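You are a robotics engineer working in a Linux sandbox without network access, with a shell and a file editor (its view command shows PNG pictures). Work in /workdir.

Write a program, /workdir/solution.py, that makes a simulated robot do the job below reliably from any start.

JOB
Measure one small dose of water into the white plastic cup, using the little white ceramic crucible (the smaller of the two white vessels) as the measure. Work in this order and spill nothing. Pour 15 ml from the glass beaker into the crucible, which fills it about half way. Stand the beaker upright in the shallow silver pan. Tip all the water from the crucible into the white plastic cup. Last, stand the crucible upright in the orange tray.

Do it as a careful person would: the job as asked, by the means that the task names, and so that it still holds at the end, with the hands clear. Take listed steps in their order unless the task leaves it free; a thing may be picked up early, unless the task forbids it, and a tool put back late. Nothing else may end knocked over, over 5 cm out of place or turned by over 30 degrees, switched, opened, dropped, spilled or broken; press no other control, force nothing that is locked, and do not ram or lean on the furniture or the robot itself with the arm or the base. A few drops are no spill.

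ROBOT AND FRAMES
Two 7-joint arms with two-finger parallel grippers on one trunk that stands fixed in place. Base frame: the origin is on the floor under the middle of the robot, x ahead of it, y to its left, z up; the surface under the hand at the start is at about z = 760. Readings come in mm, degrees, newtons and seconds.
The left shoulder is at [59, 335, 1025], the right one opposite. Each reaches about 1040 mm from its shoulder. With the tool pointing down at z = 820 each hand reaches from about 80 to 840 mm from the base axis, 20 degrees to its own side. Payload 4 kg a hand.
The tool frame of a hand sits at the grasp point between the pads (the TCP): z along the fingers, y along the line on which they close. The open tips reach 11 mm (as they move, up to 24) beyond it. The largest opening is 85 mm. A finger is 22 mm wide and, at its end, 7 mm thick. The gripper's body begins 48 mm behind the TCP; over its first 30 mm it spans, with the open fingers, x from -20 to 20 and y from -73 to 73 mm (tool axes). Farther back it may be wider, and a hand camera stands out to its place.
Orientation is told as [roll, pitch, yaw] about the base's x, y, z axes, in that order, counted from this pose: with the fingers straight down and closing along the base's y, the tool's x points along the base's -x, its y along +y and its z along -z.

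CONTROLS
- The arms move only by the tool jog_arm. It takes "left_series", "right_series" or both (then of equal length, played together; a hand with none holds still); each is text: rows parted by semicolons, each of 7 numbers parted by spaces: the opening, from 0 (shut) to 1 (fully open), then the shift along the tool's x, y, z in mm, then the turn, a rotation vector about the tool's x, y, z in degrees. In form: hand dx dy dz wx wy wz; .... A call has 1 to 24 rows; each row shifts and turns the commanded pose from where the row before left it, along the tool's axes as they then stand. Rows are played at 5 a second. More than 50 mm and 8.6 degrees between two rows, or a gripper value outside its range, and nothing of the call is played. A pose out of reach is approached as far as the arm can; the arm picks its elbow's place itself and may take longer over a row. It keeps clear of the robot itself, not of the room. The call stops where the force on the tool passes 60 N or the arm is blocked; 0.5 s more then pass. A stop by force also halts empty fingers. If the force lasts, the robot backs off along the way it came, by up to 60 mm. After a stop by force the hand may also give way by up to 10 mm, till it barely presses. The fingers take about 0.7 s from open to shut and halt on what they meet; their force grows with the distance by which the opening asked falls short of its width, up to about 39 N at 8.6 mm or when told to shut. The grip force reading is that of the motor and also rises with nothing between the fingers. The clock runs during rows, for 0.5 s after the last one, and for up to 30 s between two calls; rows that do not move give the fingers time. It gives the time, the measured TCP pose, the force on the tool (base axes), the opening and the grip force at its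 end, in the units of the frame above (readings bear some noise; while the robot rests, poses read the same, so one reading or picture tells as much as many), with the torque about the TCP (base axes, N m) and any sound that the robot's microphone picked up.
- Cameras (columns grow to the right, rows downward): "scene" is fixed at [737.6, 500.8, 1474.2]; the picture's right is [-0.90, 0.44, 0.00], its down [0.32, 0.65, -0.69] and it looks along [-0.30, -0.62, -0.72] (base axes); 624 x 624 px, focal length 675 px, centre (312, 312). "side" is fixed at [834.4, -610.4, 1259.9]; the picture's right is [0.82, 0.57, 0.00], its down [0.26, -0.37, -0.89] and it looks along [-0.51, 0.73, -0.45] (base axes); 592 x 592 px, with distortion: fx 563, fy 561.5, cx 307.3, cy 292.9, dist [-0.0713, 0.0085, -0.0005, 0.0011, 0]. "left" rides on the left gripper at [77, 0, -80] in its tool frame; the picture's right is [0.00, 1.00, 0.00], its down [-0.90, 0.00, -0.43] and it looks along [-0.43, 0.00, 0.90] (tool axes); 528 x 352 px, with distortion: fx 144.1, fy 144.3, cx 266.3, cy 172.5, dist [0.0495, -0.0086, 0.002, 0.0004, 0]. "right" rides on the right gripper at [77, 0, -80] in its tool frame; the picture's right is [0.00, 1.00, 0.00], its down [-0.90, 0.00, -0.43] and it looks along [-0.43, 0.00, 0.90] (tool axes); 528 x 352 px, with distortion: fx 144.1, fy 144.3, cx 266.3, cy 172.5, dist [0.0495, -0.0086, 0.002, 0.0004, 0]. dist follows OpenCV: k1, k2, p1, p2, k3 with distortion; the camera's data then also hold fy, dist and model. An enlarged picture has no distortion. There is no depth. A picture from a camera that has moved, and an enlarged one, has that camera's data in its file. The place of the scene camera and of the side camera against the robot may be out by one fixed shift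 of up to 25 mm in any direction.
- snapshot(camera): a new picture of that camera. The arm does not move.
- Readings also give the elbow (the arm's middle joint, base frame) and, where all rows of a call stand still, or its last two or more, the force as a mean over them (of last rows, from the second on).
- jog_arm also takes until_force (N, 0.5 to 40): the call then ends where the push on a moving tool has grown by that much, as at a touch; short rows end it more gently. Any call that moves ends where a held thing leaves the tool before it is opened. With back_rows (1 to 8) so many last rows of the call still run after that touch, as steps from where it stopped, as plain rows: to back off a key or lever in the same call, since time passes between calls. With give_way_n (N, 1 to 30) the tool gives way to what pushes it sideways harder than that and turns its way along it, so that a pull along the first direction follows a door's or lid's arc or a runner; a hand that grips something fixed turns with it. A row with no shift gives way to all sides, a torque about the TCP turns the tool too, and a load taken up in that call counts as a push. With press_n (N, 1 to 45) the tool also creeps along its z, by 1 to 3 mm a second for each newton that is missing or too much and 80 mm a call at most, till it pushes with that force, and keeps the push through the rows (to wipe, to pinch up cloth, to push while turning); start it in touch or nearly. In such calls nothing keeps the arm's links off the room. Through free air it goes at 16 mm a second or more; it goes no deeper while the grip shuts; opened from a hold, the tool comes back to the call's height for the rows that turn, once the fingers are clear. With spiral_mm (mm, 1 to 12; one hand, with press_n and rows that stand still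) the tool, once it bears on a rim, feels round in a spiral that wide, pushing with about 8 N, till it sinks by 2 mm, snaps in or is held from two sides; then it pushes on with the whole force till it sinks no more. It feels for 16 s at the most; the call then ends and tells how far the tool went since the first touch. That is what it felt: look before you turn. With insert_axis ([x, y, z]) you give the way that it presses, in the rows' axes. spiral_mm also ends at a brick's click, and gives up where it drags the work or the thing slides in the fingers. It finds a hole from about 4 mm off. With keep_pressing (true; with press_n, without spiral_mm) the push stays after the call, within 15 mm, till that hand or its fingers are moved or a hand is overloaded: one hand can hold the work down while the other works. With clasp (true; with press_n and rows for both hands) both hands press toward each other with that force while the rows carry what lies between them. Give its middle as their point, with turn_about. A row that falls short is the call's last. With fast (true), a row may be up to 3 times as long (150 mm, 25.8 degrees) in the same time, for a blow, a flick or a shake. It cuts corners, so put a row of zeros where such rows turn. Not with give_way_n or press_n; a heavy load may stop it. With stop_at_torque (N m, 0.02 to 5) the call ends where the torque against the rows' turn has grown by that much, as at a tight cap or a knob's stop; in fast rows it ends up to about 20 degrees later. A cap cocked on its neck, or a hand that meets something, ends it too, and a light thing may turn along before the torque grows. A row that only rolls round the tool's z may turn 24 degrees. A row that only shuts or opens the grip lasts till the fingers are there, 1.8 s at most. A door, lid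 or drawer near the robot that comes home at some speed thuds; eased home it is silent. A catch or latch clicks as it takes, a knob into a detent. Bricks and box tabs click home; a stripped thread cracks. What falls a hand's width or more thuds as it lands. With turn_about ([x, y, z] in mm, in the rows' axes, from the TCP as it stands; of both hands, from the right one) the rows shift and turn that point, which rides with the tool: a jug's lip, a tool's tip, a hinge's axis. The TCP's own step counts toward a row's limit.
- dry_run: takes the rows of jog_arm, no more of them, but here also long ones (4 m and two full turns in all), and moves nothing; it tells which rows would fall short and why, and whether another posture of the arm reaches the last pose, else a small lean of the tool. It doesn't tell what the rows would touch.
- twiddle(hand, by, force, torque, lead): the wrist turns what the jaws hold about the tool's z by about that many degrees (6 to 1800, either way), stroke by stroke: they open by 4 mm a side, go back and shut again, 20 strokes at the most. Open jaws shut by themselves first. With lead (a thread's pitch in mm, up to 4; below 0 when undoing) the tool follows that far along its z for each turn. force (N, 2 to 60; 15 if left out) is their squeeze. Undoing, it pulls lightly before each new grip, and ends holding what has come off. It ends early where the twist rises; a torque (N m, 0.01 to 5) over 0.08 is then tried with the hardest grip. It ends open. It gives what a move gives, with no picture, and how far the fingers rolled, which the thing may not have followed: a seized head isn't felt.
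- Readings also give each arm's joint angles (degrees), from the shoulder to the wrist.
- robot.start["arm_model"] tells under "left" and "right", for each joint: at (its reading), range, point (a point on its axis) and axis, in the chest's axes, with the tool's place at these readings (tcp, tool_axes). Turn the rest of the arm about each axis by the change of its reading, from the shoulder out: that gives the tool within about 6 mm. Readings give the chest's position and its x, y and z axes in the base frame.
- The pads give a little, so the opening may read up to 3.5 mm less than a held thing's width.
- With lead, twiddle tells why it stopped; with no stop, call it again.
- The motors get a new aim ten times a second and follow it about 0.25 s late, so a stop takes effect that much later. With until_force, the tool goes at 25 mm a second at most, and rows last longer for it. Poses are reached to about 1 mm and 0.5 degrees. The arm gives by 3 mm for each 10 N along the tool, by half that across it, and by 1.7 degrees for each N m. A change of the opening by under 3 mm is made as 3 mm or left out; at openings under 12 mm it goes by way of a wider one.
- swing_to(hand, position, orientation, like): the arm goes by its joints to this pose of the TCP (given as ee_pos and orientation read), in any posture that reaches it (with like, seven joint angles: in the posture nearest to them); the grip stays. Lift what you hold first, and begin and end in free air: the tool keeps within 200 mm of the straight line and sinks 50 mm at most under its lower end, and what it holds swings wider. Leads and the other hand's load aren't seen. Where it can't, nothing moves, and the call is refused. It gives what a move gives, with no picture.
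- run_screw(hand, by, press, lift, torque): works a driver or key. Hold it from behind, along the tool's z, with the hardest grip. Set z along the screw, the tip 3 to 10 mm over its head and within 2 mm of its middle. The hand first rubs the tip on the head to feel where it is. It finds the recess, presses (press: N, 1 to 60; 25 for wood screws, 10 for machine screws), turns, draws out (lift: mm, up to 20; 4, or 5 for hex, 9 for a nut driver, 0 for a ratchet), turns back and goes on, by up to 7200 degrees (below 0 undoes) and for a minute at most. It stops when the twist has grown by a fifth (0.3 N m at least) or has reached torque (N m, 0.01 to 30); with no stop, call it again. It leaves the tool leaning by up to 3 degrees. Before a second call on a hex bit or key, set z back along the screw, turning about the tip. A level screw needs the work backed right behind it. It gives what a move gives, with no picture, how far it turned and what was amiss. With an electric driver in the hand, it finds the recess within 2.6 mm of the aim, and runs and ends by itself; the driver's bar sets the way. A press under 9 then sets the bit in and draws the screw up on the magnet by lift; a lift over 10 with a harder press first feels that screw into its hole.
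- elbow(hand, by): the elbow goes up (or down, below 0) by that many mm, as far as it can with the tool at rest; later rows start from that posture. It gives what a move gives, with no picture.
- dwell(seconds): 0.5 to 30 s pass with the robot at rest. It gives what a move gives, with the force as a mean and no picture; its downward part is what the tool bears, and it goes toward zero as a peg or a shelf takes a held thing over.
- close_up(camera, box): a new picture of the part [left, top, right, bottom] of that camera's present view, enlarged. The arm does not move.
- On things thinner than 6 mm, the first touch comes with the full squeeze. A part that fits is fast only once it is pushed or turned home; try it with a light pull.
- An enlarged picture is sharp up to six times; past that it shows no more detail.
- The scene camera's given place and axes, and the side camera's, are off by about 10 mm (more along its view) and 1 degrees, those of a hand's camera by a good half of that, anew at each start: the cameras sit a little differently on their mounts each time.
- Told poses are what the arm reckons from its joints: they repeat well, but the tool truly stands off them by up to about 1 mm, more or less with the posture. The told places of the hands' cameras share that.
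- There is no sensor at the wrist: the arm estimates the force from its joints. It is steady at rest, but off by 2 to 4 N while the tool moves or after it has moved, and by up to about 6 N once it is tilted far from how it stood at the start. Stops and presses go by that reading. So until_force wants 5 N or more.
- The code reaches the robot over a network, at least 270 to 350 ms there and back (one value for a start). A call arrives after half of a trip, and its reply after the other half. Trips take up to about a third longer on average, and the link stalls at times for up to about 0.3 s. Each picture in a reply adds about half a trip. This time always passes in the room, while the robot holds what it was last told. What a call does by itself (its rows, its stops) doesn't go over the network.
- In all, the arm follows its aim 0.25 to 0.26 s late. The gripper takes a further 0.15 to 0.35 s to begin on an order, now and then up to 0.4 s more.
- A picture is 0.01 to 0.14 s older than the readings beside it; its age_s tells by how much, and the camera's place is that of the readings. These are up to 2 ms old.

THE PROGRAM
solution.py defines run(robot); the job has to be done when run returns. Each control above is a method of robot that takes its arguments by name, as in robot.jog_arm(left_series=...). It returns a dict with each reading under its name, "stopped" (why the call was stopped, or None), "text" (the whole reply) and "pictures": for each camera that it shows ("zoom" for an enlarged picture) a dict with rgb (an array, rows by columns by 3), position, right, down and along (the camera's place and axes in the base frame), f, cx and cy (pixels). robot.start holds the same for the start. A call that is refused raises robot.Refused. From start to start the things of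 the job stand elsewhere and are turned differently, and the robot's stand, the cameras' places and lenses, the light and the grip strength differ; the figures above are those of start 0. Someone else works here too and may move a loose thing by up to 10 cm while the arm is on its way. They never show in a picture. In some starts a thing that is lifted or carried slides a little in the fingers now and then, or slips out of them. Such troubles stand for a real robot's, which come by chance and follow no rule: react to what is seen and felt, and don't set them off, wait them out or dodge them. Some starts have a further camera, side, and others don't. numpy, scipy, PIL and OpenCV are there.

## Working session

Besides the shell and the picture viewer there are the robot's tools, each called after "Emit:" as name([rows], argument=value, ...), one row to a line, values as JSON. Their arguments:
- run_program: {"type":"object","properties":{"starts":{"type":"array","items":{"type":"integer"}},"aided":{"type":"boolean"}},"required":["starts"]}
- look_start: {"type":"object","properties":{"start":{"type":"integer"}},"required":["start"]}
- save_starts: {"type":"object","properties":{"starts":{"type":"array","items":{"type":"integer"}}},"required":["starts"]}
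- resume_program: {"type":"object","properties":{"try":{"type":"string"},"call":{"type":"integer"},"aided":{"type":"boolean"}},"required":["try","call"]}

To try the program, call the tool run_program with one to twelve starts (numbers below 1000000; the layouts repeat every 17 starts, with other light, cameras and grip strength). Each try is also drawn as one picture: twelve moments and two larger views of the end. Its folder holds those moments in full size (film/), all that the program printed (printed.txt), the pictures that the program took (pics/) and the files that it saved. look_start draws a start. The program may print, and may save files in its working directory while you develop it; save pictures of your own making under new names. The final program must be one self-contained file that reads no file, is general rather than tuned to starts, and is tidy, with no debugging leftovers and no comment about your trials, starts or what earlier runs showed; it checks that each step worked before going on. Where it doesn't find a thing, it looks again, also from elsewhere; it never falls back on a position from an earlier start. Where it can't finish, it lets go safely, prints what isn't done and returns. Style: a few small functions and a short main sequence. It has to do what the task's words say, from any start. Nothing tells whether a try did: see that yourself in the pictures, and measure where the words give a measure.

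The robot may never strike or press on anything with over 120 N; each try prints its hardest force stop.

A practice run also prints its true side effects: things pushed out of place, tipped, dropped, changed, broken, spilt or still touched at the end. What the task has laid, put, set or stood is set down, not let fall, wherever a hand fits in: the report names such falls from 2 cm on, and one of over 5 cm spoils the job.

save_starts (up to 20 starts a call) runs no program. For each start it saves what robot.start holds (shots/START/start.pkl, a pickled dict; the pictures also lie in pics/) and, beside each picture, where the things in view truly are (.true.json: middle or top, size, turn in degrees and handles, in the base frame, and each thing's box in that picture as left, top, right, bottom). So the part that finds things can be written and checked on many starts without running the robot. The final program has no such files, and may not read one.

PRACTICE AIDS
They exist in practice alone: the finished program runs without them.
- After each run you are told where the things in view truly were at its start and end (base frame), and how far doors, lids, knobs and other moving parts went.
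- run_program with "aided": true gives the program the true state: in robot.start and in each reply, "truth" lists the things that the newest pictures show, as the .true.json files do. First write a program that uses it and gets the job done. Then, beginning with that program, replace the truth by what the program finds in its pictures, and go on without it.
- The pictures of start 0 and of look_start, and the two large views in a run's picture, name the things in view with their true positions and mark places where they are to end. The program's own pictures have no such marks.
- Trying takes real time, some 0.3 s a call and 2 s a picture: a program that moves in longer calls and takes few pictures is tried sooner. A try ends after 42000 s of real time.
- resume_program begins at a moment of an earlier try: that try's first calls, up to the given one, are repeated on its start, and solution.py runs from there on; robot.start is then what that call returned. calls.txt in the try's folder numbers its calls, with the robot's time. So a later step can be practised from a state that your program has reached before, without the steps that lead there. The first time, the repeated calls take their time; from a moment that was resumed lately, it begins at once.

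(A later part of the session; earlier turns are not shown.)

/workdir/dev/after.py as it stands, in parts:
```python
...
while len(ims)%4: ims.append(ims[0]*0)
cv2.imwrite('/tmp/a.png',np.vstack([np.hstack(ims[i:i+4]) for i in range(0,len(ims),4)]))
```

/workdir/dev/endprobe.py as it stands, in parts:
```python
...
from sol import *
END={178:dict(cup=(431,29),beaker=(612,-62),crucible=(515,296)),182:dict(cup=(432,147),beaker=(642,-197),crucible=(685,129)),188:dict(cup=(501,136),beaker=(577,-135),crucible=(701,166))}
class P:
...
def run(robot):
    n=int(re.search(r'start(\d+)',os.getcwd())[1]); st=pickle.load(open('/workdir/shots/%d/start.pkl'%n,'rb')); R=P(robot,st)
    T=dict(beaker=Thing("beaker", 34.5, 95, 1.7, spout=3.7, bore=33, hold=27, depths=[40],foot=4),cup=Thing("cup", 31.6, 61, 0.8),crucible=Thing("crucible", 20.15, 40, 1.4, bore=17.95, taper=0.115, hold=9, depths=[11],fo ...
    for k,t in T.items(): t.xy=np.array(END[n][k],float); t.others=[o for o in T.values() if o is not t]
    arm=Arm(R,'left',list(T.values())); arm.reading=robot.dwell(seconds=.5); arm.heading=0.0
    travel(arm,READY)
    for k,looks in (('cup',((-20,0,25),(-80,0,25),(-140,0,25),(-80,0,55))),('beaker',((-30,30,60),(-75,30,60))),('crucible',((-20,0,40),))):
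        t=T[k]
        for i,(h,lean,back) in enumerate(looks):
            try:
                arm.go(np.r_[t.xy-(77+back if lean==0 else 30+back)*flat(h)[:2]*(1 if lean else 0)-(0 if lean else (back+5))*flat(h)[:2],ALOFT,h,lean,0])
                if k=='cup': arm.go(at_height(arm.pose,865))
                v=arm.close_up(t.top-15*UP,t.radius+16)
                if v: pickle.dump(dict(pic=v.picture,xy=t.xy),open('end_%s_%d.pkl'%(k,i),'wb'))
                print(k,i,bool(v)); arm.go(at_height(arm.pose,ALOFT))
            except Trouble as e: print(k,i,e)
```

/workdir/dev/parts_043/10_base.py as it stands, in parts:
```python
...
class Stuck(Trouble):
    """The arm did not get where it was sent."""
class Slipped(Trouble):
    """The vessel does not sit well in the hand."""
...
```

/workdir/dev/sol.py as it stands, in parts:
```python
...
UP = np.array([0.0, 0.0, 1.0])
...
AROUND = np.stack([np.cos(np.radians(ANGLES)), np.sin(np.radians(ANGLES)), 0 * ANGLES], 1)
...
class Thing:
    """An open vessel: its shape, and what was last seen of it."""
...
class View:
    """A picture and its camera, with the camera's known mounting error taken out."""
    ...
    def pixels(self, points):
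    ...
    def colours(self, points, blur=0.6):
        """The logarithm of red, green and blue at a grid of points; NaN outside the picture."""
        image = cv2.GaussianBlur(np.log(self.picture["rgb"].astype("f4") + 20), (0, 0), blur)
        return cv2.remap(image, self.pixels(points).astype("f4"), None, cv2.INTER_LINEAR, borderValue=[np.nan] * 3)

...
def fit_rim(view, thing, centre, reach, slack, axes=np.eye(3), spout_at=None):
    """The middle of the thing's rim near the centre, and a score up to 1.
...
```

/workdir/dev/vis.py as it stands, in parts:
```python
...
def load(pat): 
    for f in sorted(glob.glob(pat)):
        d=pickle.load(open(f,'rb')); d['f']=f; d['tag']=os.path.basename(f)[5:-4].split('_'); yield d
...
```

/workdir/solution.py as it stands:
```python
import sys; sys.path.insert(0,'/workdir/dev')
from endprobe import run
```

Emit:
resume_program(try="043_start188", call=192)

```text
start 188: the program ran to its end; ended at 433 s after 28 calls; force stops 0; side effects: none; picture: runs/047_start188/film.png
truly, at the start (base frame, mm): lab beaker middle [416.0, -220.0, 807.0], turned 20.0 degrees; crucible middle [551.0, 53.0, 780.0], turned 98.0 degrees; weighing pan middle [577.0, -135.0, 768.0], turned 111.0 degrees; plastic cup middle [501.0, 136.0, 790.0], turned -7.0 degrees; small sample tray middle [700.0, 166.0, 772.0], turned 37.0 degrees
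truly, at the end (base frame, mm): lab beaker middle [577.0, -135.0, 811.0], turned 4.0 degrees; crucible middle [701.0, 166.0, 784.0], turned 99.0 degrees; weighing pan middle [577.0, -135.0, 767.0], turned 111.0 degrees; plastic cup middle [501.0, 136.0, 790.0], turned -7.0 degrees; small sample tray middle [700.0, 166.0, 772.0], turned 37.0 degrees; keyboard middle [510.0, -540.0, 773.0], turned -87.0 degrees; flat monitor middle [760.0, -600.0, 920.0], turned -93.0 degrees
truly, parts that move: focus knob turns from 0 (shut) to 270 (open) degrees: 0 at the start, 0 to 0 on the way, 0 at the end; metallurgical microscope power switch turns from 0 (shut) to 24 (open) degrees: -0 at the start, -0 to -0 on the way, -0 at the end
cup 0 True
cup 1 True
cup 2 True
cup 3 True
beaker 0 True
beaker 1 True
crucible 0 True
```

Emit:
save_starts(starts=[177])

```text
shots/177: start.pkl, pics/000_scene.true.json, pics/000_right.true.json, pics/000_left.true.json, pics/000_side.true.json
```

```bash
cd /workdir; sed -i 's/^END={/END={177:dict(cup=(469,277),beaker=(570,-218),crucible=(673,128)),/' dev/endprobe.py; tail -n 2 runs/043_start177/calls.txt; ls runs | tail -4
```

```text
178 373.8 s jog_arm
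179 376.7 s jog_arm
043_start188
045_start178
046_start182
047_start188
```

Emit:
resume_program(try="043_start177", call=179)

```text
start 177: the program ran to its end; ended at 427 s after 28 calls; force stops 0; side effects: none; picture: runs/049_start177/film.png
truly, at the start (base frame, mm): lab beaker middle [436.0, -189.0, 807.0], turned 119.0 degrees; crucible middle [530.0, -98.0, 780.0], turned -114.0 degrees; weighing pan middle [568.0, -215.0, 768.0], turned 93.0 degrees; plastic cup middle [469.0, 277.0, 790.0], turned 21.0 degrees; small sample tray middle [672.0, 128.0, 772.0], turned -139.0 degrees
truly, at the end (base frame, mm): lab beaker middle [570.0, -218.0, 811.0], turned 133.0 degrees; crucible middle [673.0, 128.0, 784.0], turned -113.0 degrees; weighing pan middle [568.0, -215.0, 767.0], turned 93.0 degrees; plastic cup middle [469.0, 277.0, 790.0], turned 21.0 degrees; small sample tray middle [672.0, 128.0, 772.0], turned -139.0 degrees; keyboard middle [510.0, -540.0, 773.0], turned -87.0 degrees; flat monitor middle [760.0, -600.0, 920.0], turned -93.0 degrees
truly, parts that move: focus knob turns from 0 (shut) to 270 (open) degrees: 0 at the start, 0 to 0 on the way, 0 at the end; metallurgical microscope power switch turns from 0 (shut) to 24 (open) degrees: -0 at the start, -0 to -0 on the way, -0 at the end
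cup 0 True
cup 1 True
cup 2 True
cup 3 True
beaker 0 True
beaker 1 True
crucible 0 True
```

```bash
cd /workdir; cp runs/043_start177/solution.py solution.py; cmp solution.py dev/sol.py && echo restored; cd dev; python3 - <<'E'
import pickle,cv2,numpy as np
rows=[]
for r in ('049_start177','045_start178','047_start188'):
    ims=[]
    for k in('cup_0','cup_1','cup_3','crucible_0','beaker_0'):
        p=pickle.load(open(f'/workdir/runs/{r}/end_{k}.pkl','rb'))['pic']['rgb'][...,::-1]; h,w=p.shape[:2]
        im=cv2.resize(p[:,(w-h)//2:(w+h)//2],(340,340),interpolation=cv2.INTER_AREA); cv2.putText(im,r[-3:]+' '+k,(5,20),0,.6,(0,0,255),2); ims.append(im)
    rows.append(np.hstack(ims))
cv2.imwrite('/tmp/a.png',np.vstack(rows))
E
```

```text
restored
```

View /tmp/a.png

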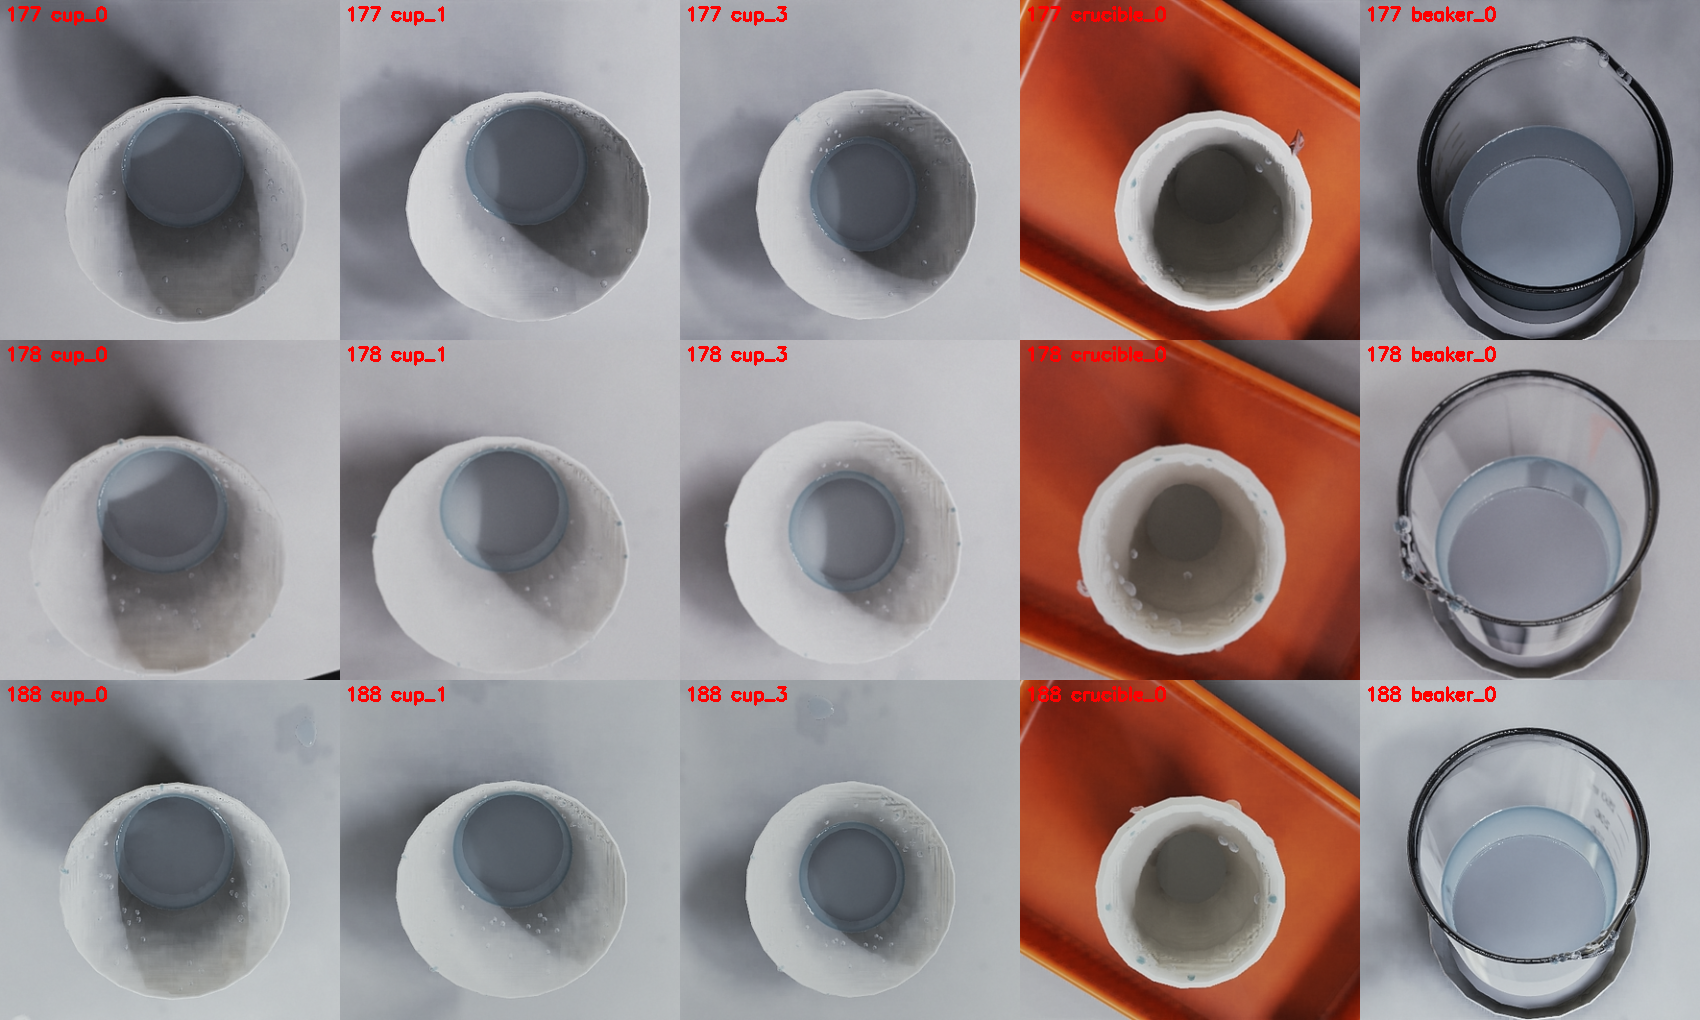

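```bash
cd /workdir/dev; cat > cupvol.py <<'E'
import pickle,cv2,numpy as np
from sol import *
rows=[]
for r in ('049_start177','045_start178','047_start188'):
    V=[]
    for i in range(4):
        e=pickle.load(open(f'/workdir/runs/{r}/end_cup_{i}.pkl','rb')); v=View(e['pic']); c=Thing('cup',31.6,61,.8,xy=e['xy'])
        rim,sc=fit_rim(v,c,c.top,15,20); V.append((v,rim,sc))
    D,R=np.arange(40,62,.1),np.arange(16,26,.1); S=np.zeros((2,len(D),len(R)))
    for v,rim,sc in V:
        for j,d in enumerate(D):
            a,b=(v.colours(rim-d*UP+(R[:,None,None]+s)*AROUND,1.0) for s in(-.3,.3)); st=np.nan_to_num(a-b)
            S[0,j]+=np.clip(st[...,2]-st[...,0],-.1,.1).mean(1); S[1,j]+=np.clip(st[...,0]-st[...,2],-.1,.1).mean(1)
    (d0,r0),(d1,r1)=[(D[i],R[j]) for i,j in(np.unravel_index(s.argmax(),s.shape) for s in S)]
    print(r,'rim scores',np.round([x[2] for x in V],2),'surface depth %.1f r %.1f | floor depth %.1f r %.1f | %.1f ml'%(d0,r0,d1,r1,np.pi*(d1-d0)*(r0*r0+r0*r1+r1*r1)/3000))
    ims=[]
    for v,rim,sc in V:
        im=v.picture['rgb'][...,::-1].copy()
        for d,rr,col in((0,31.6,(0,160,0)),(d0,r0,(0,0,255)),(d1,r1,(0,255,255))):
            for p in v.pixels(rim-d*UP+rr*AROUND[::3]): cv2.circle(im,tuple(int(round(x)) for x in p),1,col,-1)
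        h,w=im.shape[:2]; ims.append(cv2.resize(im[:,(w-h)//2:(w+h)//2],(352,352),interpolation=cv2.INTER_AREA))
    rows.append(np.hstack(ims))
cv2.imwrite('/tmp/a.png',np.vstack(rows))
E
python3 cupvol.py
```

```text
049_start177 rim scores [0.56 0.55 0.56 0.58] surface depth 47.4 r 21.1 | floor depth 47.7 r 18.9 | 0.4 ml
045_start178 rim scores [0.47 0.52 0.57 0.53] surface depth 47.1 r 21.5 | floor depth 47.9 r 19.6 | 1.1 ml
047_start188 rim scores [0.54 0.56 0.55 0.57] surface depth 45.6 r 21.2 | floor depth 45.7 r 19.4 | 0.1 ml
```

View /tmp/a.png

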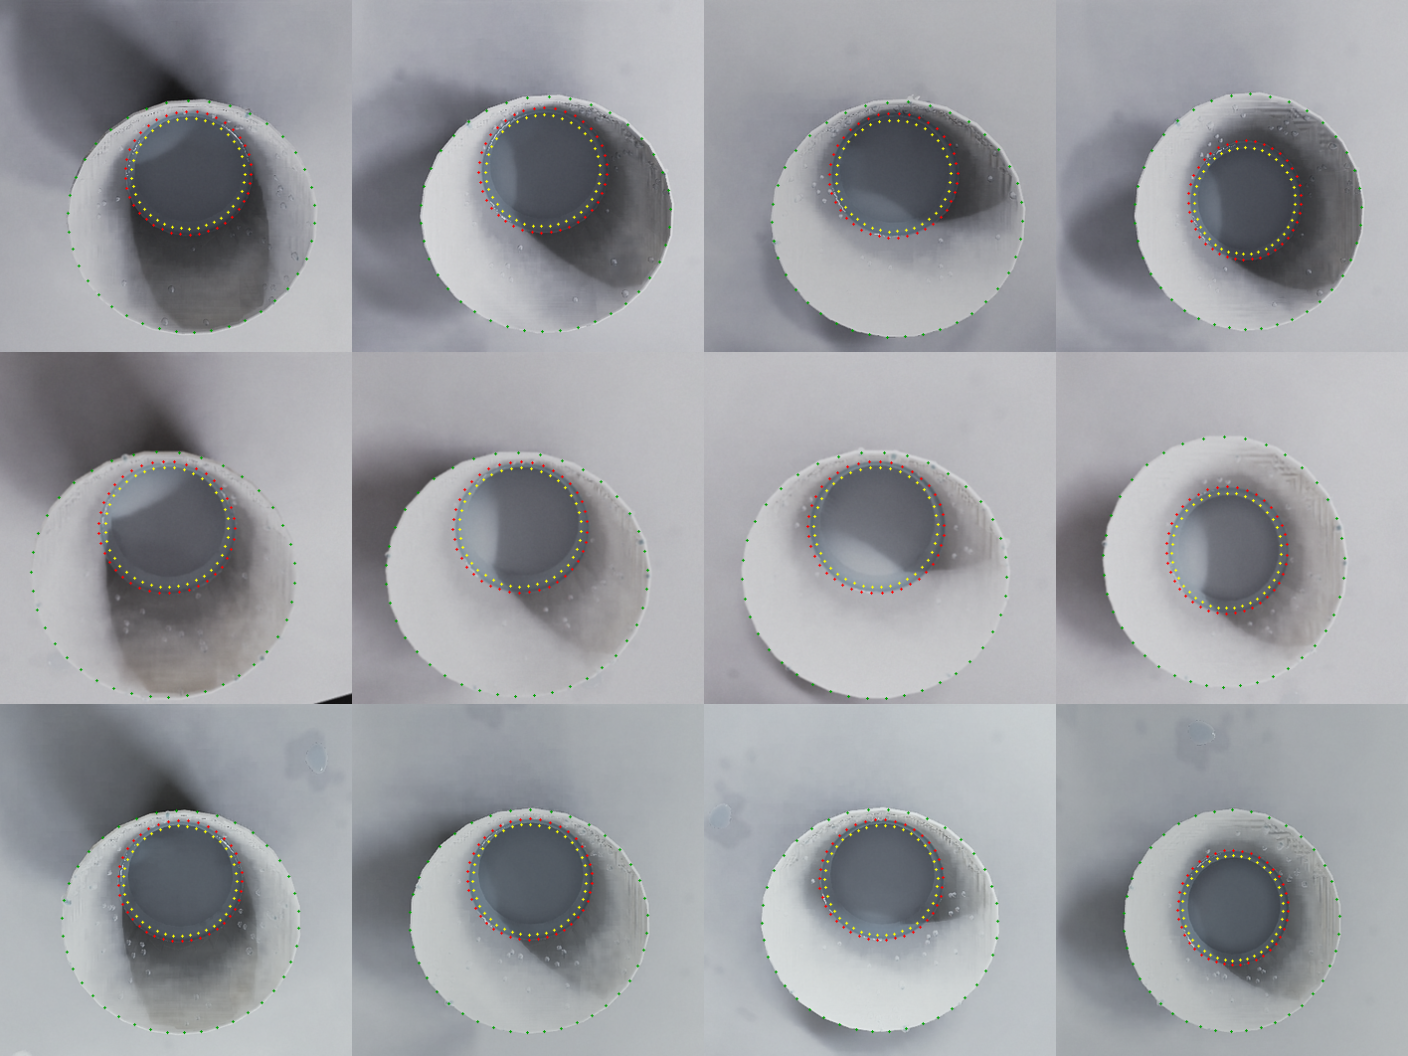

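```bash
cd /workdir/dev; cat > cupvol2.py <<'E'
import pickle,cv2,numpy as np
from sol import *
rows=[]; rad=lambda d:31.2-.2125*d
for r in ('049_start177','045_start178','047_start188'):
    V=[]
    for i in range(4):
        e=pickle.load(open(f'/workdir/runs/{r}/end_cup_{i}.pkl','rb')); v=View(e['pic']); c=Thing('cup',31.6,61,.8,xy=e['xy'])
        V.append((v,fit_rim(v,c,c.top,15,20)[0]))
    D=np.arange(42,63,.1)[:,None,None]; top=floor=0
    for v,rim in V:
        a,b=(v.colours(rim-D*UP+(rad(D)+s)*AROUND,1.0) for s in(-.4,.4)); st=np.nan_to_num(a-b)
        far=AROUND@(rim-v.position)/np.linalg.norm((rim-v.position)[:2])>0
        top=top+np.clip(st[...,2]-st[...,0],-.1,.1).mean(1); floor=floor+np.clip(-st.mean(2),-.1,.1)[:,far].mean(1)
    D=D.ravel(); d0=D[top.argmax()]; d1=D[np.where(D>53,floor,-9).argmax()]; r0,r1=rad(d0),rad(d1)
    print(r,'surface %.1f floor %.1f -> %.1f ml'%(d0,d1,np.pi*(d1-d0)*(r0*r0+r0*r1+r1*r1)/3000))
    ims=[]
    for v,rim in V:
        im=cv2.resize(v.picture['rgb'][...,::-1],None,fx=3,fy=3,interpolation=cv2.INTER_CUBIC); im=np.clip((im-100.)*2+120,0,255).astype('u1')
        for d,col in((d0,(0,0,255)),(d1,(0,255,255))):
            for p in v.pixels(rim-d*UP+rad(d)*AROUND[::5]): cv2.circle(im,tuple(int(round(3*x+1)) for x in p),2,col,-1)
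        x,y=(3*v.pixels(rim-50*UP)).astype(int); ims.append(cv2.resize(im[y-230:y+230,x-230:x+230],(330,330),interpolation=cv2.INTER_AREA))
    rows.append(np.hstack(ims))
cv2.imwrite('/tmp/a.png',np.vstack(rows))
E
python3 cupvol2.py; cmp /workdir/solution.py /workdir/runs/043_start188/solution.py && echo "solution.py = tested version"; grep -n "#" /workdir/solution.py | cut -c1-140; grep -n "print\|open(\|import" /workdir/solution.py; awk 'length>120' /workdir/solution.py | wc -l
```

```text
049_start177 surface 47.4 floor 56.1 -> 11.2 ml
045_start178 surface 46.4 floor 56.4 -> 12.9 ml
047_start188 surface 46.4 floor 56.5 -> 13.0 ml
solution.py = tested version
23:ALOFT = 910.0           # height at which the fingers, and what they hold, pass over everything
24:LOW = 14.0              # over the desk: a vessel that slips from here stays standing
25:CARRIED = -1.0          # in place of a height: that at which the held vessel is carried, all the way there
26:REST = np.array([330, 420, 1000, 0, 0, 0])      # of the left hand; the right hand's poses are mirrored
33:FAINT = 0.012           # change of log brightness, per cell of a grid, that begins to count as an edge
34:SURE = 0.25             # the score from which a rim counts as found
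37:KEEP_OUT = np.array([   # boxes as two corners, with room for where the robot stands
38:    [[-FAR, -FAR, 0], [FAR, FAR, TABLE - 8]],       # desk
39:    [[860, -FAR, 0], [FAR, FAR, FAR]],              # wall
40:    [[485, -540, 1280], [FAR, 170, FAR]],           # wall cabinet
41:    [[730, -FAR, 0], [FAR, -365, 1095]],            # monitor
43:    [[250, 690, 0], [FAR, FAR, 1250]],              # instruments on the bench
44:    [[-FAR, -FAR, 0], [160, FAR, 880]],             # the robot's beam
45:    [[-60, -50, 0], [50, 50, FAR]]])                # the robot's mast
72:    radius: float = 0.0         # of the rim's middle line, or of the tray's corners
74:    wall: float = 0.0           # width of the rim
75:    floor: float = 0.0          # height of the surface inside
76:    spout: float = 0.0          # how far it juts out
77:    half: tuple = (0.0, 0.0)    # half lengths of the straight sides
78:    bore: float = 0.0           # inner radius at the rim
79:    taper: float = 0.0          # how much that shrinks with each mm of depth
80:    hold: float = 0.0           # how far below the rim the fingers take it
81:    lift: float = LOW           # how high over the bare desk it is carried
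84:    foot: float = 0.0           # height of what it stands on
85:    heading: float = 0.0        # of the spout or of the long side
87:    depths: list = field(default_factory=list)      # of its water below the rim: a wary guess, then readings
134:    lean: float                 # the hand's lean at which the vessel is upright
135:    rim: np.ndarray             # the middle of its rim, in tool axes
136:    twist: float = 0.0          # how far its spout is turned away from the heading
376:                if carried:     # the longer and the higher, the more a slip would harm
452:        kernel = ring / ring.sum() - 0.6 * beyond / beyond.sum()    # a ring with another round it is no rim
475:    likely = 1 - 0.35 * abs(sizes - 1) / slack      # the edge of a shadow may look like a smaller rim
514:    covered = cv2.morphologyEx(rim & floor, cv2.MORPH_CLOSE, disc(25)) > 0      # across the shaded wall
582:    legs: list = field(default_factory=list)        # (swivel of the elbow, path, grip) for each step
617:        beyond = 7      # so that what clings to the outside also drips into the target
922:        check_swing(arm, see_grip)      # let go on its edge, it would splash
1024:        gained = wanted if volume and not seen else max(seen - volume, 0)       # never pour on blindly
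1027:            onset -= 0.4        # a wet lip runs sooner
1155:    except Exception as trouble:        # whatever went wrong, the hands are emptied safely
8:from contextlib import suppress
9:from dataclasses import dataclass, field, replace
10:from itertools import product
11:from typing import Callable
13:import cv2
14:import numpy as np
15:from scipy.optimize import least_squares
16:from scipy.signal import fftconvolve
17:from scipy.spatial.transform import Rotation
518:    footprint = points[patches == np.bincount(patches[covered]).argmax()]
519:    middle, sides, angle = cv2.minAreaRect(footprint[:, :2].astype("f4"))
1030:    print(f"{volume:.1f} ml are in the crucible")
1090:            print(f"Thinking again: {trouble}")
1093:            print(f"Looking again: {trouble}")
1097:            print(f"Taking it afresh: {trouble}")
1156:        print(f"Stopped: {trouble}. Not done:", "; ".join(step.words for step in with_beaker + with_crucible))
0
```

View /tmp/a.png

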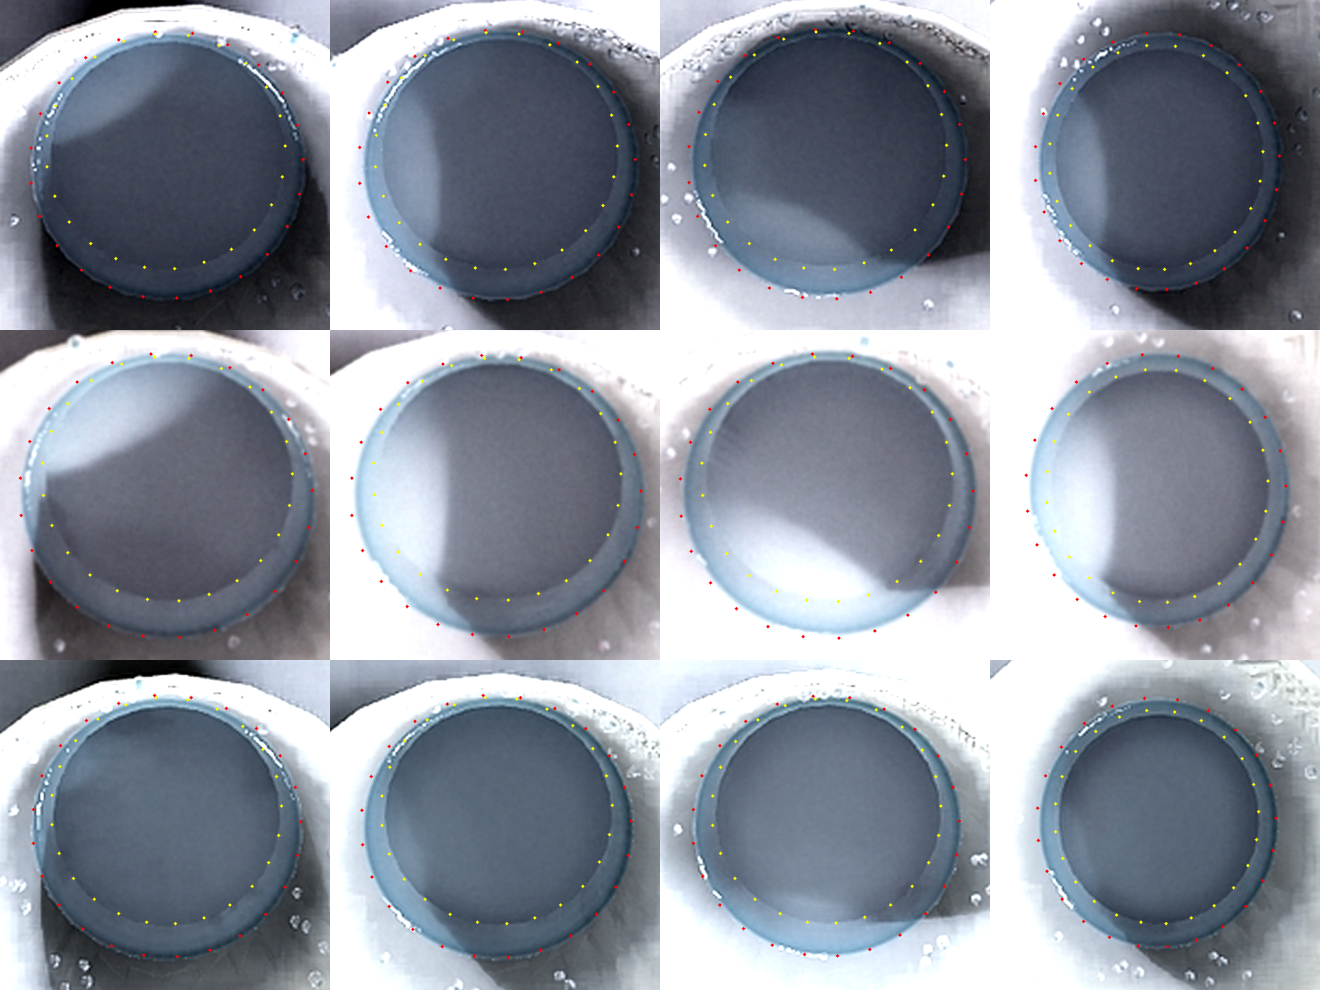

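```bash
cd /workdir/dev; cat > cupdry.py <<'E'
import pickle,cv2,glob,numpy as np
from sol import *
rad=lambda d:31.2-.2125*d; ims=[]; res=[]
for f in sorted(glob.glob('/workdir/runs/04[12]*/p*_zoom_cup.pkl')+glob.glob('/workdir/runs/04[12]*/p*_cup.pkl')+glob.glob('/workdir/runs/025*/p*_cup.pkl')):
    e=pickle.load(open(f,'rb')); v=View(e['pic']); t=e['truth'].get('plastic cup')
    if not t: continue
    c=Thing('cup',31.6,61,.8,xy=np.array(t['centre'][:2])); ray=c.top-v.position
    ang=np.degrees(np.arctan2(np.linalg.norm(ray[:2]),-ray[2]))
    if ang>36 or np.linalg.norm(ray)>230: continue
    rim,sc=fit_rim(v,c,c.top,18,22)
    if sc<.42: continue
    D=np.arange(50,66,.1)[:,None,None]
    a,b=(v.colours(rim-D*UP+(rad(D)+s)*AROUND,1.0) for s in(-.4,.4)); st=np.nan_to_num(a-b).mean(2)
    far=AROUND@ray/np.linalg.norm(ray[:2])>.3
    s=abs(np.clip(st,-.1,.1)[:,far].mean(1)); d=D.ravel()[s.argmax()]; res.append(d)
    print(f[14:],'angle %.0f dist %.0f'%(ang,np.linalg.norm(ray)),'floor %.1f (%.3f)'%(d,s.max()))
    im=cv2.resize(v.picture['rgb'][...,::-1],None,fx=3,fy=3,interpolation=cv2.INTER_CUBIC); im=np.clip((im-np.median(im))*2+150,0,255).astype('u1')
    for dd,col in((56.4,(0,255,255)),(d,(0,0,255))):
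        for p in v.pixels(rim-dd*UP+rad(dd)*AROUND[::5]): cv2.circle(im,tuple(int(round(3*x+1)) for x in p),2,col,-1)
    x,y=(3*v.pixels(rim-45*UP)).astype(int); ims.append(cv2.resize(cv2.getRectSubPix(im,(420,420),(float(x),float(y))),(330,330),interpolation=cv2.INTER_AREA))
print('median',np.median(res),len(res))
ims=ims[::max(1,len(ims)//8)][:8]
while len(ims)%4: ims.append(ims[0]*0)
cv2.imwrite('/tmp/a.png',np.vstack([np.hstack(ims[i:i+4]) for i in range(0,len(ims),4)]))
E
python3 cupdry.py | tail -32
```

```text
025_start155/p019_surve_left_cup.pkl angle 28 dist 210 floor 56.7 (0.056)
025_start158/p016_surve_left_cup.pkl angle 29 dist 225 floor 55.1 (0.057)
025_start161/p019_surve_left_cup.pkl angle 20 dist 199 floor 58.3 (0.079)
025_start162/p164_tip_o_left_cup.pkl angle 26 dist 220 floor 59.4 (0.051)
025_start164/p146_tip_o_left_cup.pkl angle 26 dist 219 floor 59.3 (0.055)
041_start162/p188_tip_o_left_cup.pkl angle 25 dist 220 floor 59.5 (0.053)
041_start162/p202_tip_o_left_cup.pkl angle 25 dist 219 floor 59.3 (0.044)
041_start162/p216_tip_o_left_cup.pkl angle 25 dist 219 floor 59.3 (0.044)
041_start162/p230_tip_o_left_cup.pkl angle 25 dist 218 floor 59.2 (0.044)
041_start162/p246_tip_o_left_cup.pkl angle 25 dist 214 floor 59.2 (0.050)
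041_start162/p370_tip_o_left_cup.pkl angle 27 dist 223 floor 59.3 (0.049)
041_start162/p384_tip_o_left_cup.pkl angle 25 dist 218 floor 59.2 (0.049)
041_start162/p398_tip_o_left_cup.pkl angle 25 dist 218 floor 59.1 (0.047)
041_start162/p412_tip_o_left_cup.pkl angle 25 dist 219 floor 59.1 (0.050)
041_start162/p426_tip_o_left_cup.pkl angle 25 dist 219 floor 59.4 (0.050)
041_start162/p440_tip_o_left_cup.pkl angle 25 dist 219 floor 59.2 (0.048)
041_start162/p454_tip_o_left_cup.pkl angle 25 dist 218 floor 59.3 (0.048)
041_start162/p468_tip_o_left_cup.pkl angle 25 dist 218 floor 59.2 (0.050)
041_start162/p482_tip_o_left_cup.pkl angle 25 dist 218 floor 59.2 (0.049)
041_start162/p496_tip_o_left_cup.pkl angle 25 dist 219 floor 59.2 (0.048)
041_start162/p510_tip_o_left_cup.pkl angle 25 dist 218 floor 59.4 (0.054)
041_start165/p014_surve_left_cup.pkl angle 24 dist 215 floor 56.9 (0.077)
041_start165/p021_surve_left_cup.pkl angle 21 dist 198 floor 55.2 (0.046)
041_start167/p021_surve_left_cup.pkl angle 13 dist 187 floor 57.7 (0.097)
041_start167/p047_surve_right_cup.pkl angle 35 dist 228 floor 57.9 (0.065)
041_start168/p015_surve_left_cup.pkl angle 30 dist 228 floor 56.6 (0.053)
041_start168/p161_tip_o_left_cup.pkl angle 25 dist 219 floor 58.0 (0.041)
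041_start172/p014_surve_left_cup.pkl angle 21 dist 211 floor 58.4 (0.075)
041_start172/p020_surve_left_cup.pkl angle 28 dist 210 floor 57.0 (0.052)
042_start162/p155_tip_o_left_cup.pkl angle 26 dist 221 floor 59.1 (0.049)
042_start172/p020_surve_left_cup.pkl angle 28 dist 210 floor 56.5 (0.053)
median 59.10000000000013 36
```

View /tmp/a.png

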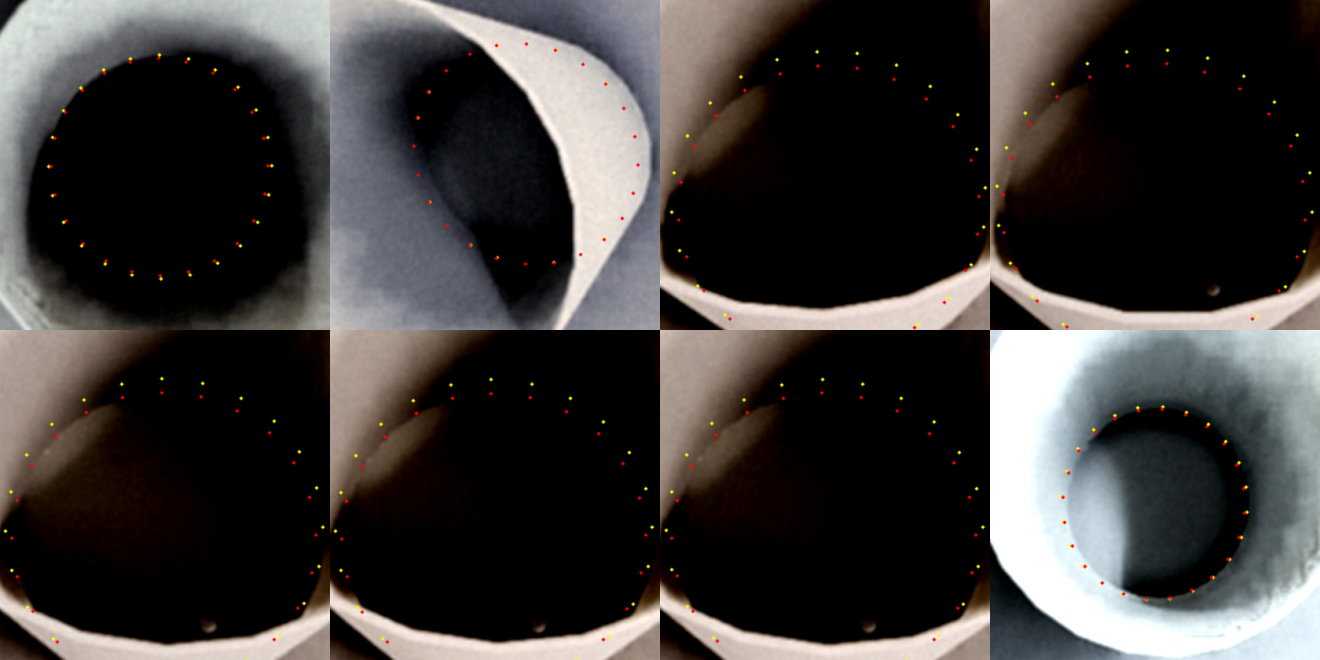

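```bash
cd /workdir; head -14 runs/043_start178/calls.txt; sed -e "s/,('beaker',((-30,30,60),(-75,30,60))),('crucible',((-20,0,40),))):/,):/" -e "s/178:dict(cup=(431,29),beaker=(612,-62),crucible=(515,296))/178:dict(cup=(431,29),beaker=(564,-225),crucible=(393,-153))/" dev/endprobe.py > dev/dryprobe.py; grep -n "for k,looks" dev/dryprobe.py; printf "import sys; sys.path.insert(0,'/workdir/dev')\nfrom dryprobe import run\n" > solution.py
```

```text
1 2.3 s jog_arm
2 6.7 s jog_arm
3 10.9 s jog_arm
4 12.6 s jog_arm
5 16.8 s jog_arm
6 21.1 s jog_arm
7 21.4 s snapshot
8 21.9 s snapshot
9 25.0 s jog_arm
10 27.3 s jog_arm
11 27.7 s snapshot
12 28.4 s close_up
13 29.3 s close_up
14 30.1 s close_up
14:    for k,looks in (('cup',((-20,0,25),(-80,0,25),(-140,0,25),(-80,0,55))),):
```

Emit:
resume_program(try="043_start178", call=6)

```text
start 178: the program ran to its end; ended at 54 s after 19 calls; force stops 0; side effects: none; picture: runs/050_start178/film.png
truly, at the start (base frame, mm): lab beaker middle [564.0, -225.0, 807.0], turned -126.0 degrees; crucible middle [393.0, -153.0, 780.0], turned 52.0 degrees; weighing pan middle [611.0, -65.0, 768.0], turned -57.0 degrees; plastic cup middle [431.0, 29.0, 790.0], turned -162.0 degrees; small sample tray middle [515.0, 296.0, 772.0], turned -133.0 degrees
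truly, at the end (base frame, mm): lab beaker middle [564.0, -225.0, 807.0], turned -126.0 degrees; crucible middle [393.0, -153.0, 780.0], turned 52.0 degrees; weighing pan middle [611.0, -65.0, 768.0], turned -57.0 degrees; plastic cup middle [431.0, 29.0, 790.0], turned -162.0 degrees; small sample tray middle [515.0, 296.0, 772.0], turned -133.0 degrees; keyboard middle [510.0, -540.0, 773.0], turned -87.0 degrees; flat monitor middle [760.0, -600.0, 920.0], turned -93.0 degrees
truly, parts that move: focus knob turns from 0 (shut) to 270 (open) degrees: 0 at the start, 0 to 0 on the way, 0 at the end; metallurgical microscope power switch turns from 0 (shut) to 24 (open) degrees: -0 at the start, -0 to -0 on the way, -0 at the end
cup 0 True
cup 1 True
cup 2 True
cup 3 True
```

```bash
cd /workdir; cp runs/043_start177/solution.py solution.py; cmp solution.py dev/sol.py && echo restored; cd dev; cat > cupwd.py <<'E'
import pickle,cv2,numpy as np
from sol import *
rows=[]; rad=lambda d:31.2-.2125*d
for r in ('050_start178','045_start178'):
    ims=[]; S=0; D,R=np.arange(50,66,.1),np.arange(15,22,.1)
    for i in range(4):
        e=pickle.load(open(f'/workdir/runs/{r}/end_cup_{i}.pkl','rb')); v=View(e['pic']); c=Thing('cup',31.6,61,.8,xy=e['xy']); rim=fit_rim(v,c,c.top,15,20)[0]
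        s=np.array([np.clip(np.nan_to_num(v.colours(rim-d*UP+(R[:,None,None]+.4)*AROUND,1.0)-v.colours(rim-d*UP+(R[:,None,None]-.4)*AROUND,1.0)).mean(2),-.06,.06).mean(1) for d in D]); S=S+s
        im=cv2.resize(v.picture['rgb'][...,::-1],None,fx=3,fy=3,interpolation=cv2.INTER_CUBIC)
        x,y=(3*v.pixels(rim-50*UP)).astype(int); cut=im[y-230:y+230,x-230:x+230]; lo,hi=np.percentile(cut,[1,85]); im=np.clip((im-lo)/(hi-lo)*220+20,0,255).astype('u1')
        for d,col in((56.4,(0,255,255)),(59.7,(0,0,255))):
            for p in v.pixels(rim-d*UP+rad(d)*AROUND[::5]): cv2.circle(im,tuple(int(round(3*q+1)) for q in p),2,col,-1)
        ims.append(cv2.resize(im[y-230:y+230,x-230:x+230],(400,400),interpolation=cv2.INTER_AREA))
    i,j=np.unravel_index(S.argmax(),S.shape); print(r,'free fit: floor depth %.1f r %.1f (%.3f)'%(D[i],R[j],S.max()/4),'| on the taper: %.1f'%D[np.argmax([np.interp(rad(d),R,S[k]) for k,d in enumerate(D)])])
    rows.append(np.hstack(ims))
cv2.imwrite('/tmp/a.png',np.vstack(rows))
E
python3 cupwd.py
```

```text
restored
050_start178 free fit: floor depth 57.7 r 18.8 (0.048) | on the taper: 57.9
045_start178 free fit: floor depth 54.7 r 18.7 (0.038) | on the taper: 56.7
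```

View /tmp/a.png

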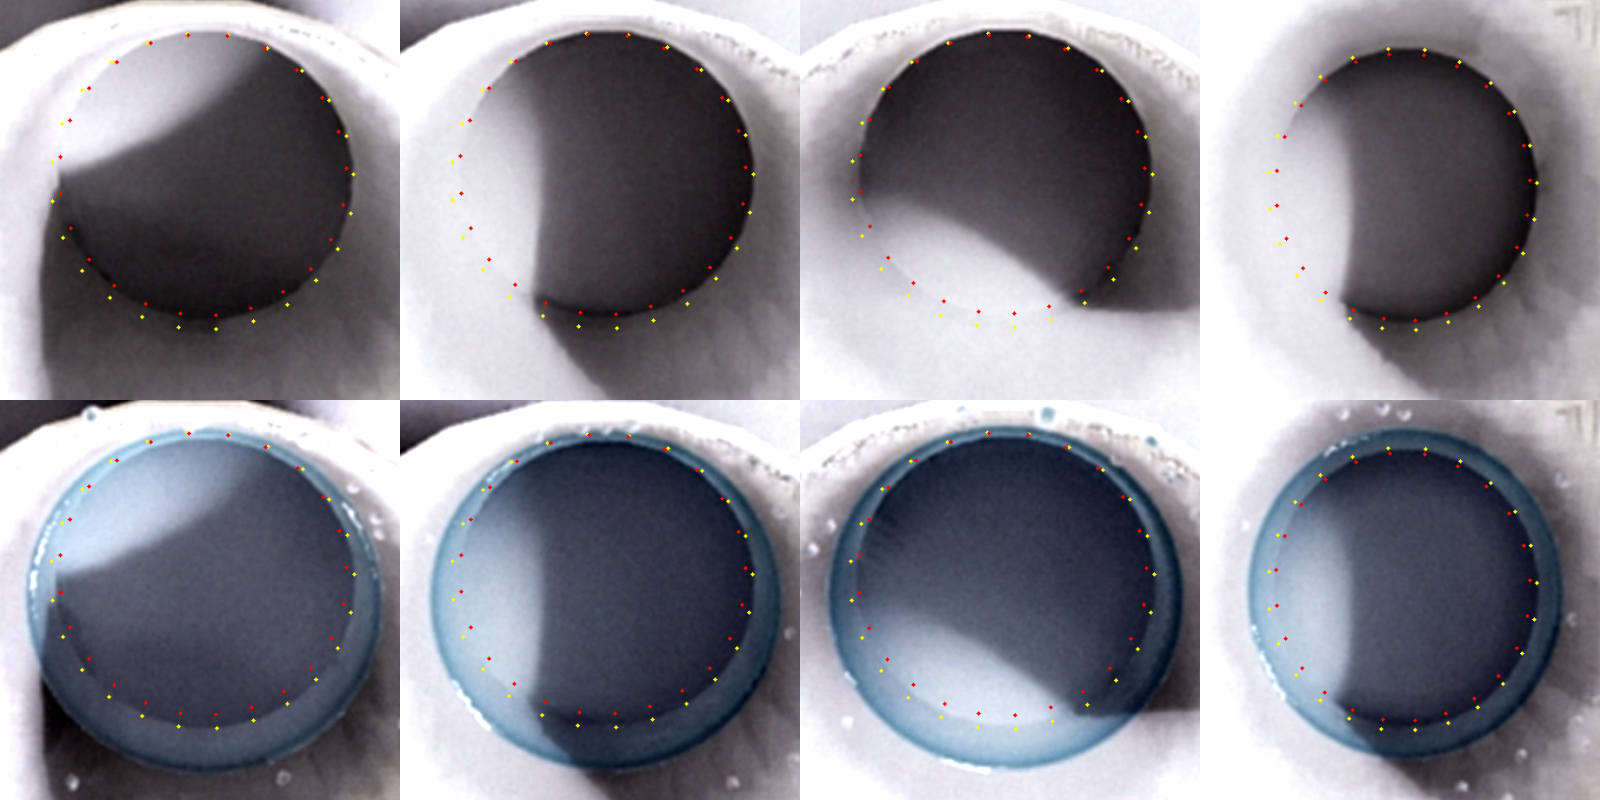

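```bash
cd /workdir; cat > dev/inject.py <<'E'
import sys; sys.path.insert(0,'/workdir/dev')
import harness as H
sol=H.sol; done=set()
def once(key,error):
    if key not in done: done.add(key); raise error
hover,poise,touch=sol.hover,sol.poise,sol.touch_down
def hover2(arm,t,p):
    h=hover(arm,t,p)
    if H.START%2: once(('hover',t.name),sol.Slipped('false alarm after hover'))
    return h
def poise2(arm,t,*a,**k):
    poise(arm,t,*a,**k)
    if not H.START%2: once(('poise',t.name),sol.Slipped('false alarm while tipped'))
def touch2(arm,down,margin):
    if H.START%2 and margin<20: once(('stand',arm.grip.thing.name),sol.Stuck('false alarm over the base'))
    return touch(arm,down,margin)
sol.hover,sol.poise,sol.touch_down=hover2,poise2,touch2
run=H.run
E
printf "import sys; sys.path.insert(0,'/workdir/dev')\nfrom inject import run\n" > solution.py; ls dev/RIG 2>&1 | head -1
```

```text
ls: cannot access 'dev/RIG': No such file or directory
```

Emit:
run_program(starts=[183,180], aided=true)

```text
start 183: the program ran to its end; ended at 655 s after 334 calls; force stops 0; side effects: none; picture: runs/051_start183/film.png
truly, at the start (base frame, mm): lab beaker middle [435.0, -117.0, 807.0], turned 19.0 degrees; crucible middle [410.0, 39.0, 780.0], turned 121.0 degrees; weighing pan middle [550.0, -166.0, 768.0], turned -9.0 degrees; plastic cup middle [492.0, 96.0, 790.0], turned 74.0 degrees; small sample tray middle [607.0, 50.0, 772.0], turned -116.0 degrees
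truly, at the end (base frame, mm): lab beaker middle [552.0, -168.0, 811.0], turned 124.0 degrees; crucible middle [607.0, 50.0, 784.0], turned 95.0 degrees; weighing pan middle [550.0, -166.0, 767.0], turned -9.0 degrees; plastic cup middle [492.0, 96.0, 790.0], turned 74.0 degrees; small sample tray middle [607.0, 50.0, 772.0], turned -116.0 degrees; bench cloth middle [363.0, 618.0, 901.0], its own corners [[250.0, 707.0, 901.0], [272.0, 511.0, 901.0], [469.0, 532.0, 901.0], [447.0, 728.0, 901.0]], 100% lying open; keyboard middle [510.0, -540.0, 773.0], turned -87.0 degrees; focus knob middle [410.0, 760.0, 948.0], turned to 0.0 degrees (shut 0.0, open 270.0); metallurgical microscope power switch middle [335.0, 800.0, 941.0], turned to -0.0 degrees (shut 0.0, open 24.0); flat monitor middle [760.0, -600.0, 920.0], turned -93.0 degrees
truly, parts that move: focus knob turns from 0 (shut) to 270 (open) degrees: 0 at the start, 0 to 0 on the way, 0 at the end; metallurgical microscope power switch turns from 0 (shut) to 24 (open) degrees: -0 at the start, -0 to -0 on the way, -0 at the end
Taking it afresh: false alarm after hover
14.2 ml are in the crucible
Taking it afresh: false alarm over the base
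Taking it afresh: false alarm after hover
Taking it afresh: false alarm over the base
calls 330 clock 654 real 1454

start 180: the program ran to its end; ended at 602 s after 299 calls; force stops 0; side effects: none; picture: runs/051_start180/film.png
truly, at the start (base frame, mm): lab beaker middle [547.0, -175.0, 807.0], turned 74.0 degrees; crucible middle [425.0, -8.0, 780.0], turned -40.0 degrees; weighing pan middle [757.0, -28.0, 768.0], turned 95.0 degrees; plastic cup middle [518.0, 226.0, 790.0], turned 88.0 degrees; small sample tray middle [689.0, 139.0, 772.0], turned -154.0 degrees
truly, at the end (base frame, mm): lab beaker middle [759.0, -30.0, 811.0], turned 144.0 degrees; crucible middle [689.0, 138.0, 784.0], turned 22.0 degrees; weighing pan middle [757.0, -28.0, 767.0], turned 95.0 degrees; plastic cup middle [518.0, 226.0, 790.0], turned 88.0 degrees; small sample tray middle [689.0, 139.0, 772.0], turned -154.0 degrees; bench cloth middle [363.0, 618.0, 901.0], its own corners [[250.0, 707.0, 901.0], [272.0, 511.0, 901.0], [469.0, 532.0, 901.0], [447.0, 728.0, 901.0]], 100% lying open; keyboard middle [510.0, -540.0, 773.0], turned -87.0 degrees; flat monitor middle [760.0, -600.0, 920.0], turned -93.0 degrees
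Taking it afresh: false alarm while tipped
14.3 ml are in the crucible
Looking again: the pan is not where it was
Taking it afresh: false alarm while tipped
calls 295 clock 602 real 1715
```

```bash
cd /workdir; cp runs/043_start177/solution.py solution.py; for s in 177 182 188; do cmp solution.py runs/043_start$s/solution.py && echo "identical to the program of try $s"; done; python3 -c "import solution; print(solution.run)"; rm -rf __pycache__; wc -l solution.py; grep -n -B3 -A4 "RAISE Moved" runs/051_start180/ev.txt | cut -c1-160
```

```text
identical to the program of try 177
identical to the program of try 182
identical to the program of try 188
<function run at 0x7f45864477e0>
1159 solution.py
83-153 294 measure_out CONTENT 14.3 12.9(111)
84-155 300  plan left cost 0.26 lee 35 lean 29.700037556989578 (0 h-48)
85-158 308 stand sight l pan no sc 0.04 [ 556.7 -233. ] err [-200.3 -205. ]  
86:158 308 stand RAISE Moved the pan is not where it was
87-161 313 find sight l pan no sc 0.06 [ 556.7 -233. ] err [-200.3 -205. ]  
88-164 313 find guess pan [764. -14.] [757. -28.]
89-165 313 find sight l pan OK sc 0.52 [754.5 -28.9] err [-2.5 -0.9] dz -2.2 
90-165 313  plan left cost 0.23 lee 27 lean 29.700037556989578 (-20 h-32)
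```

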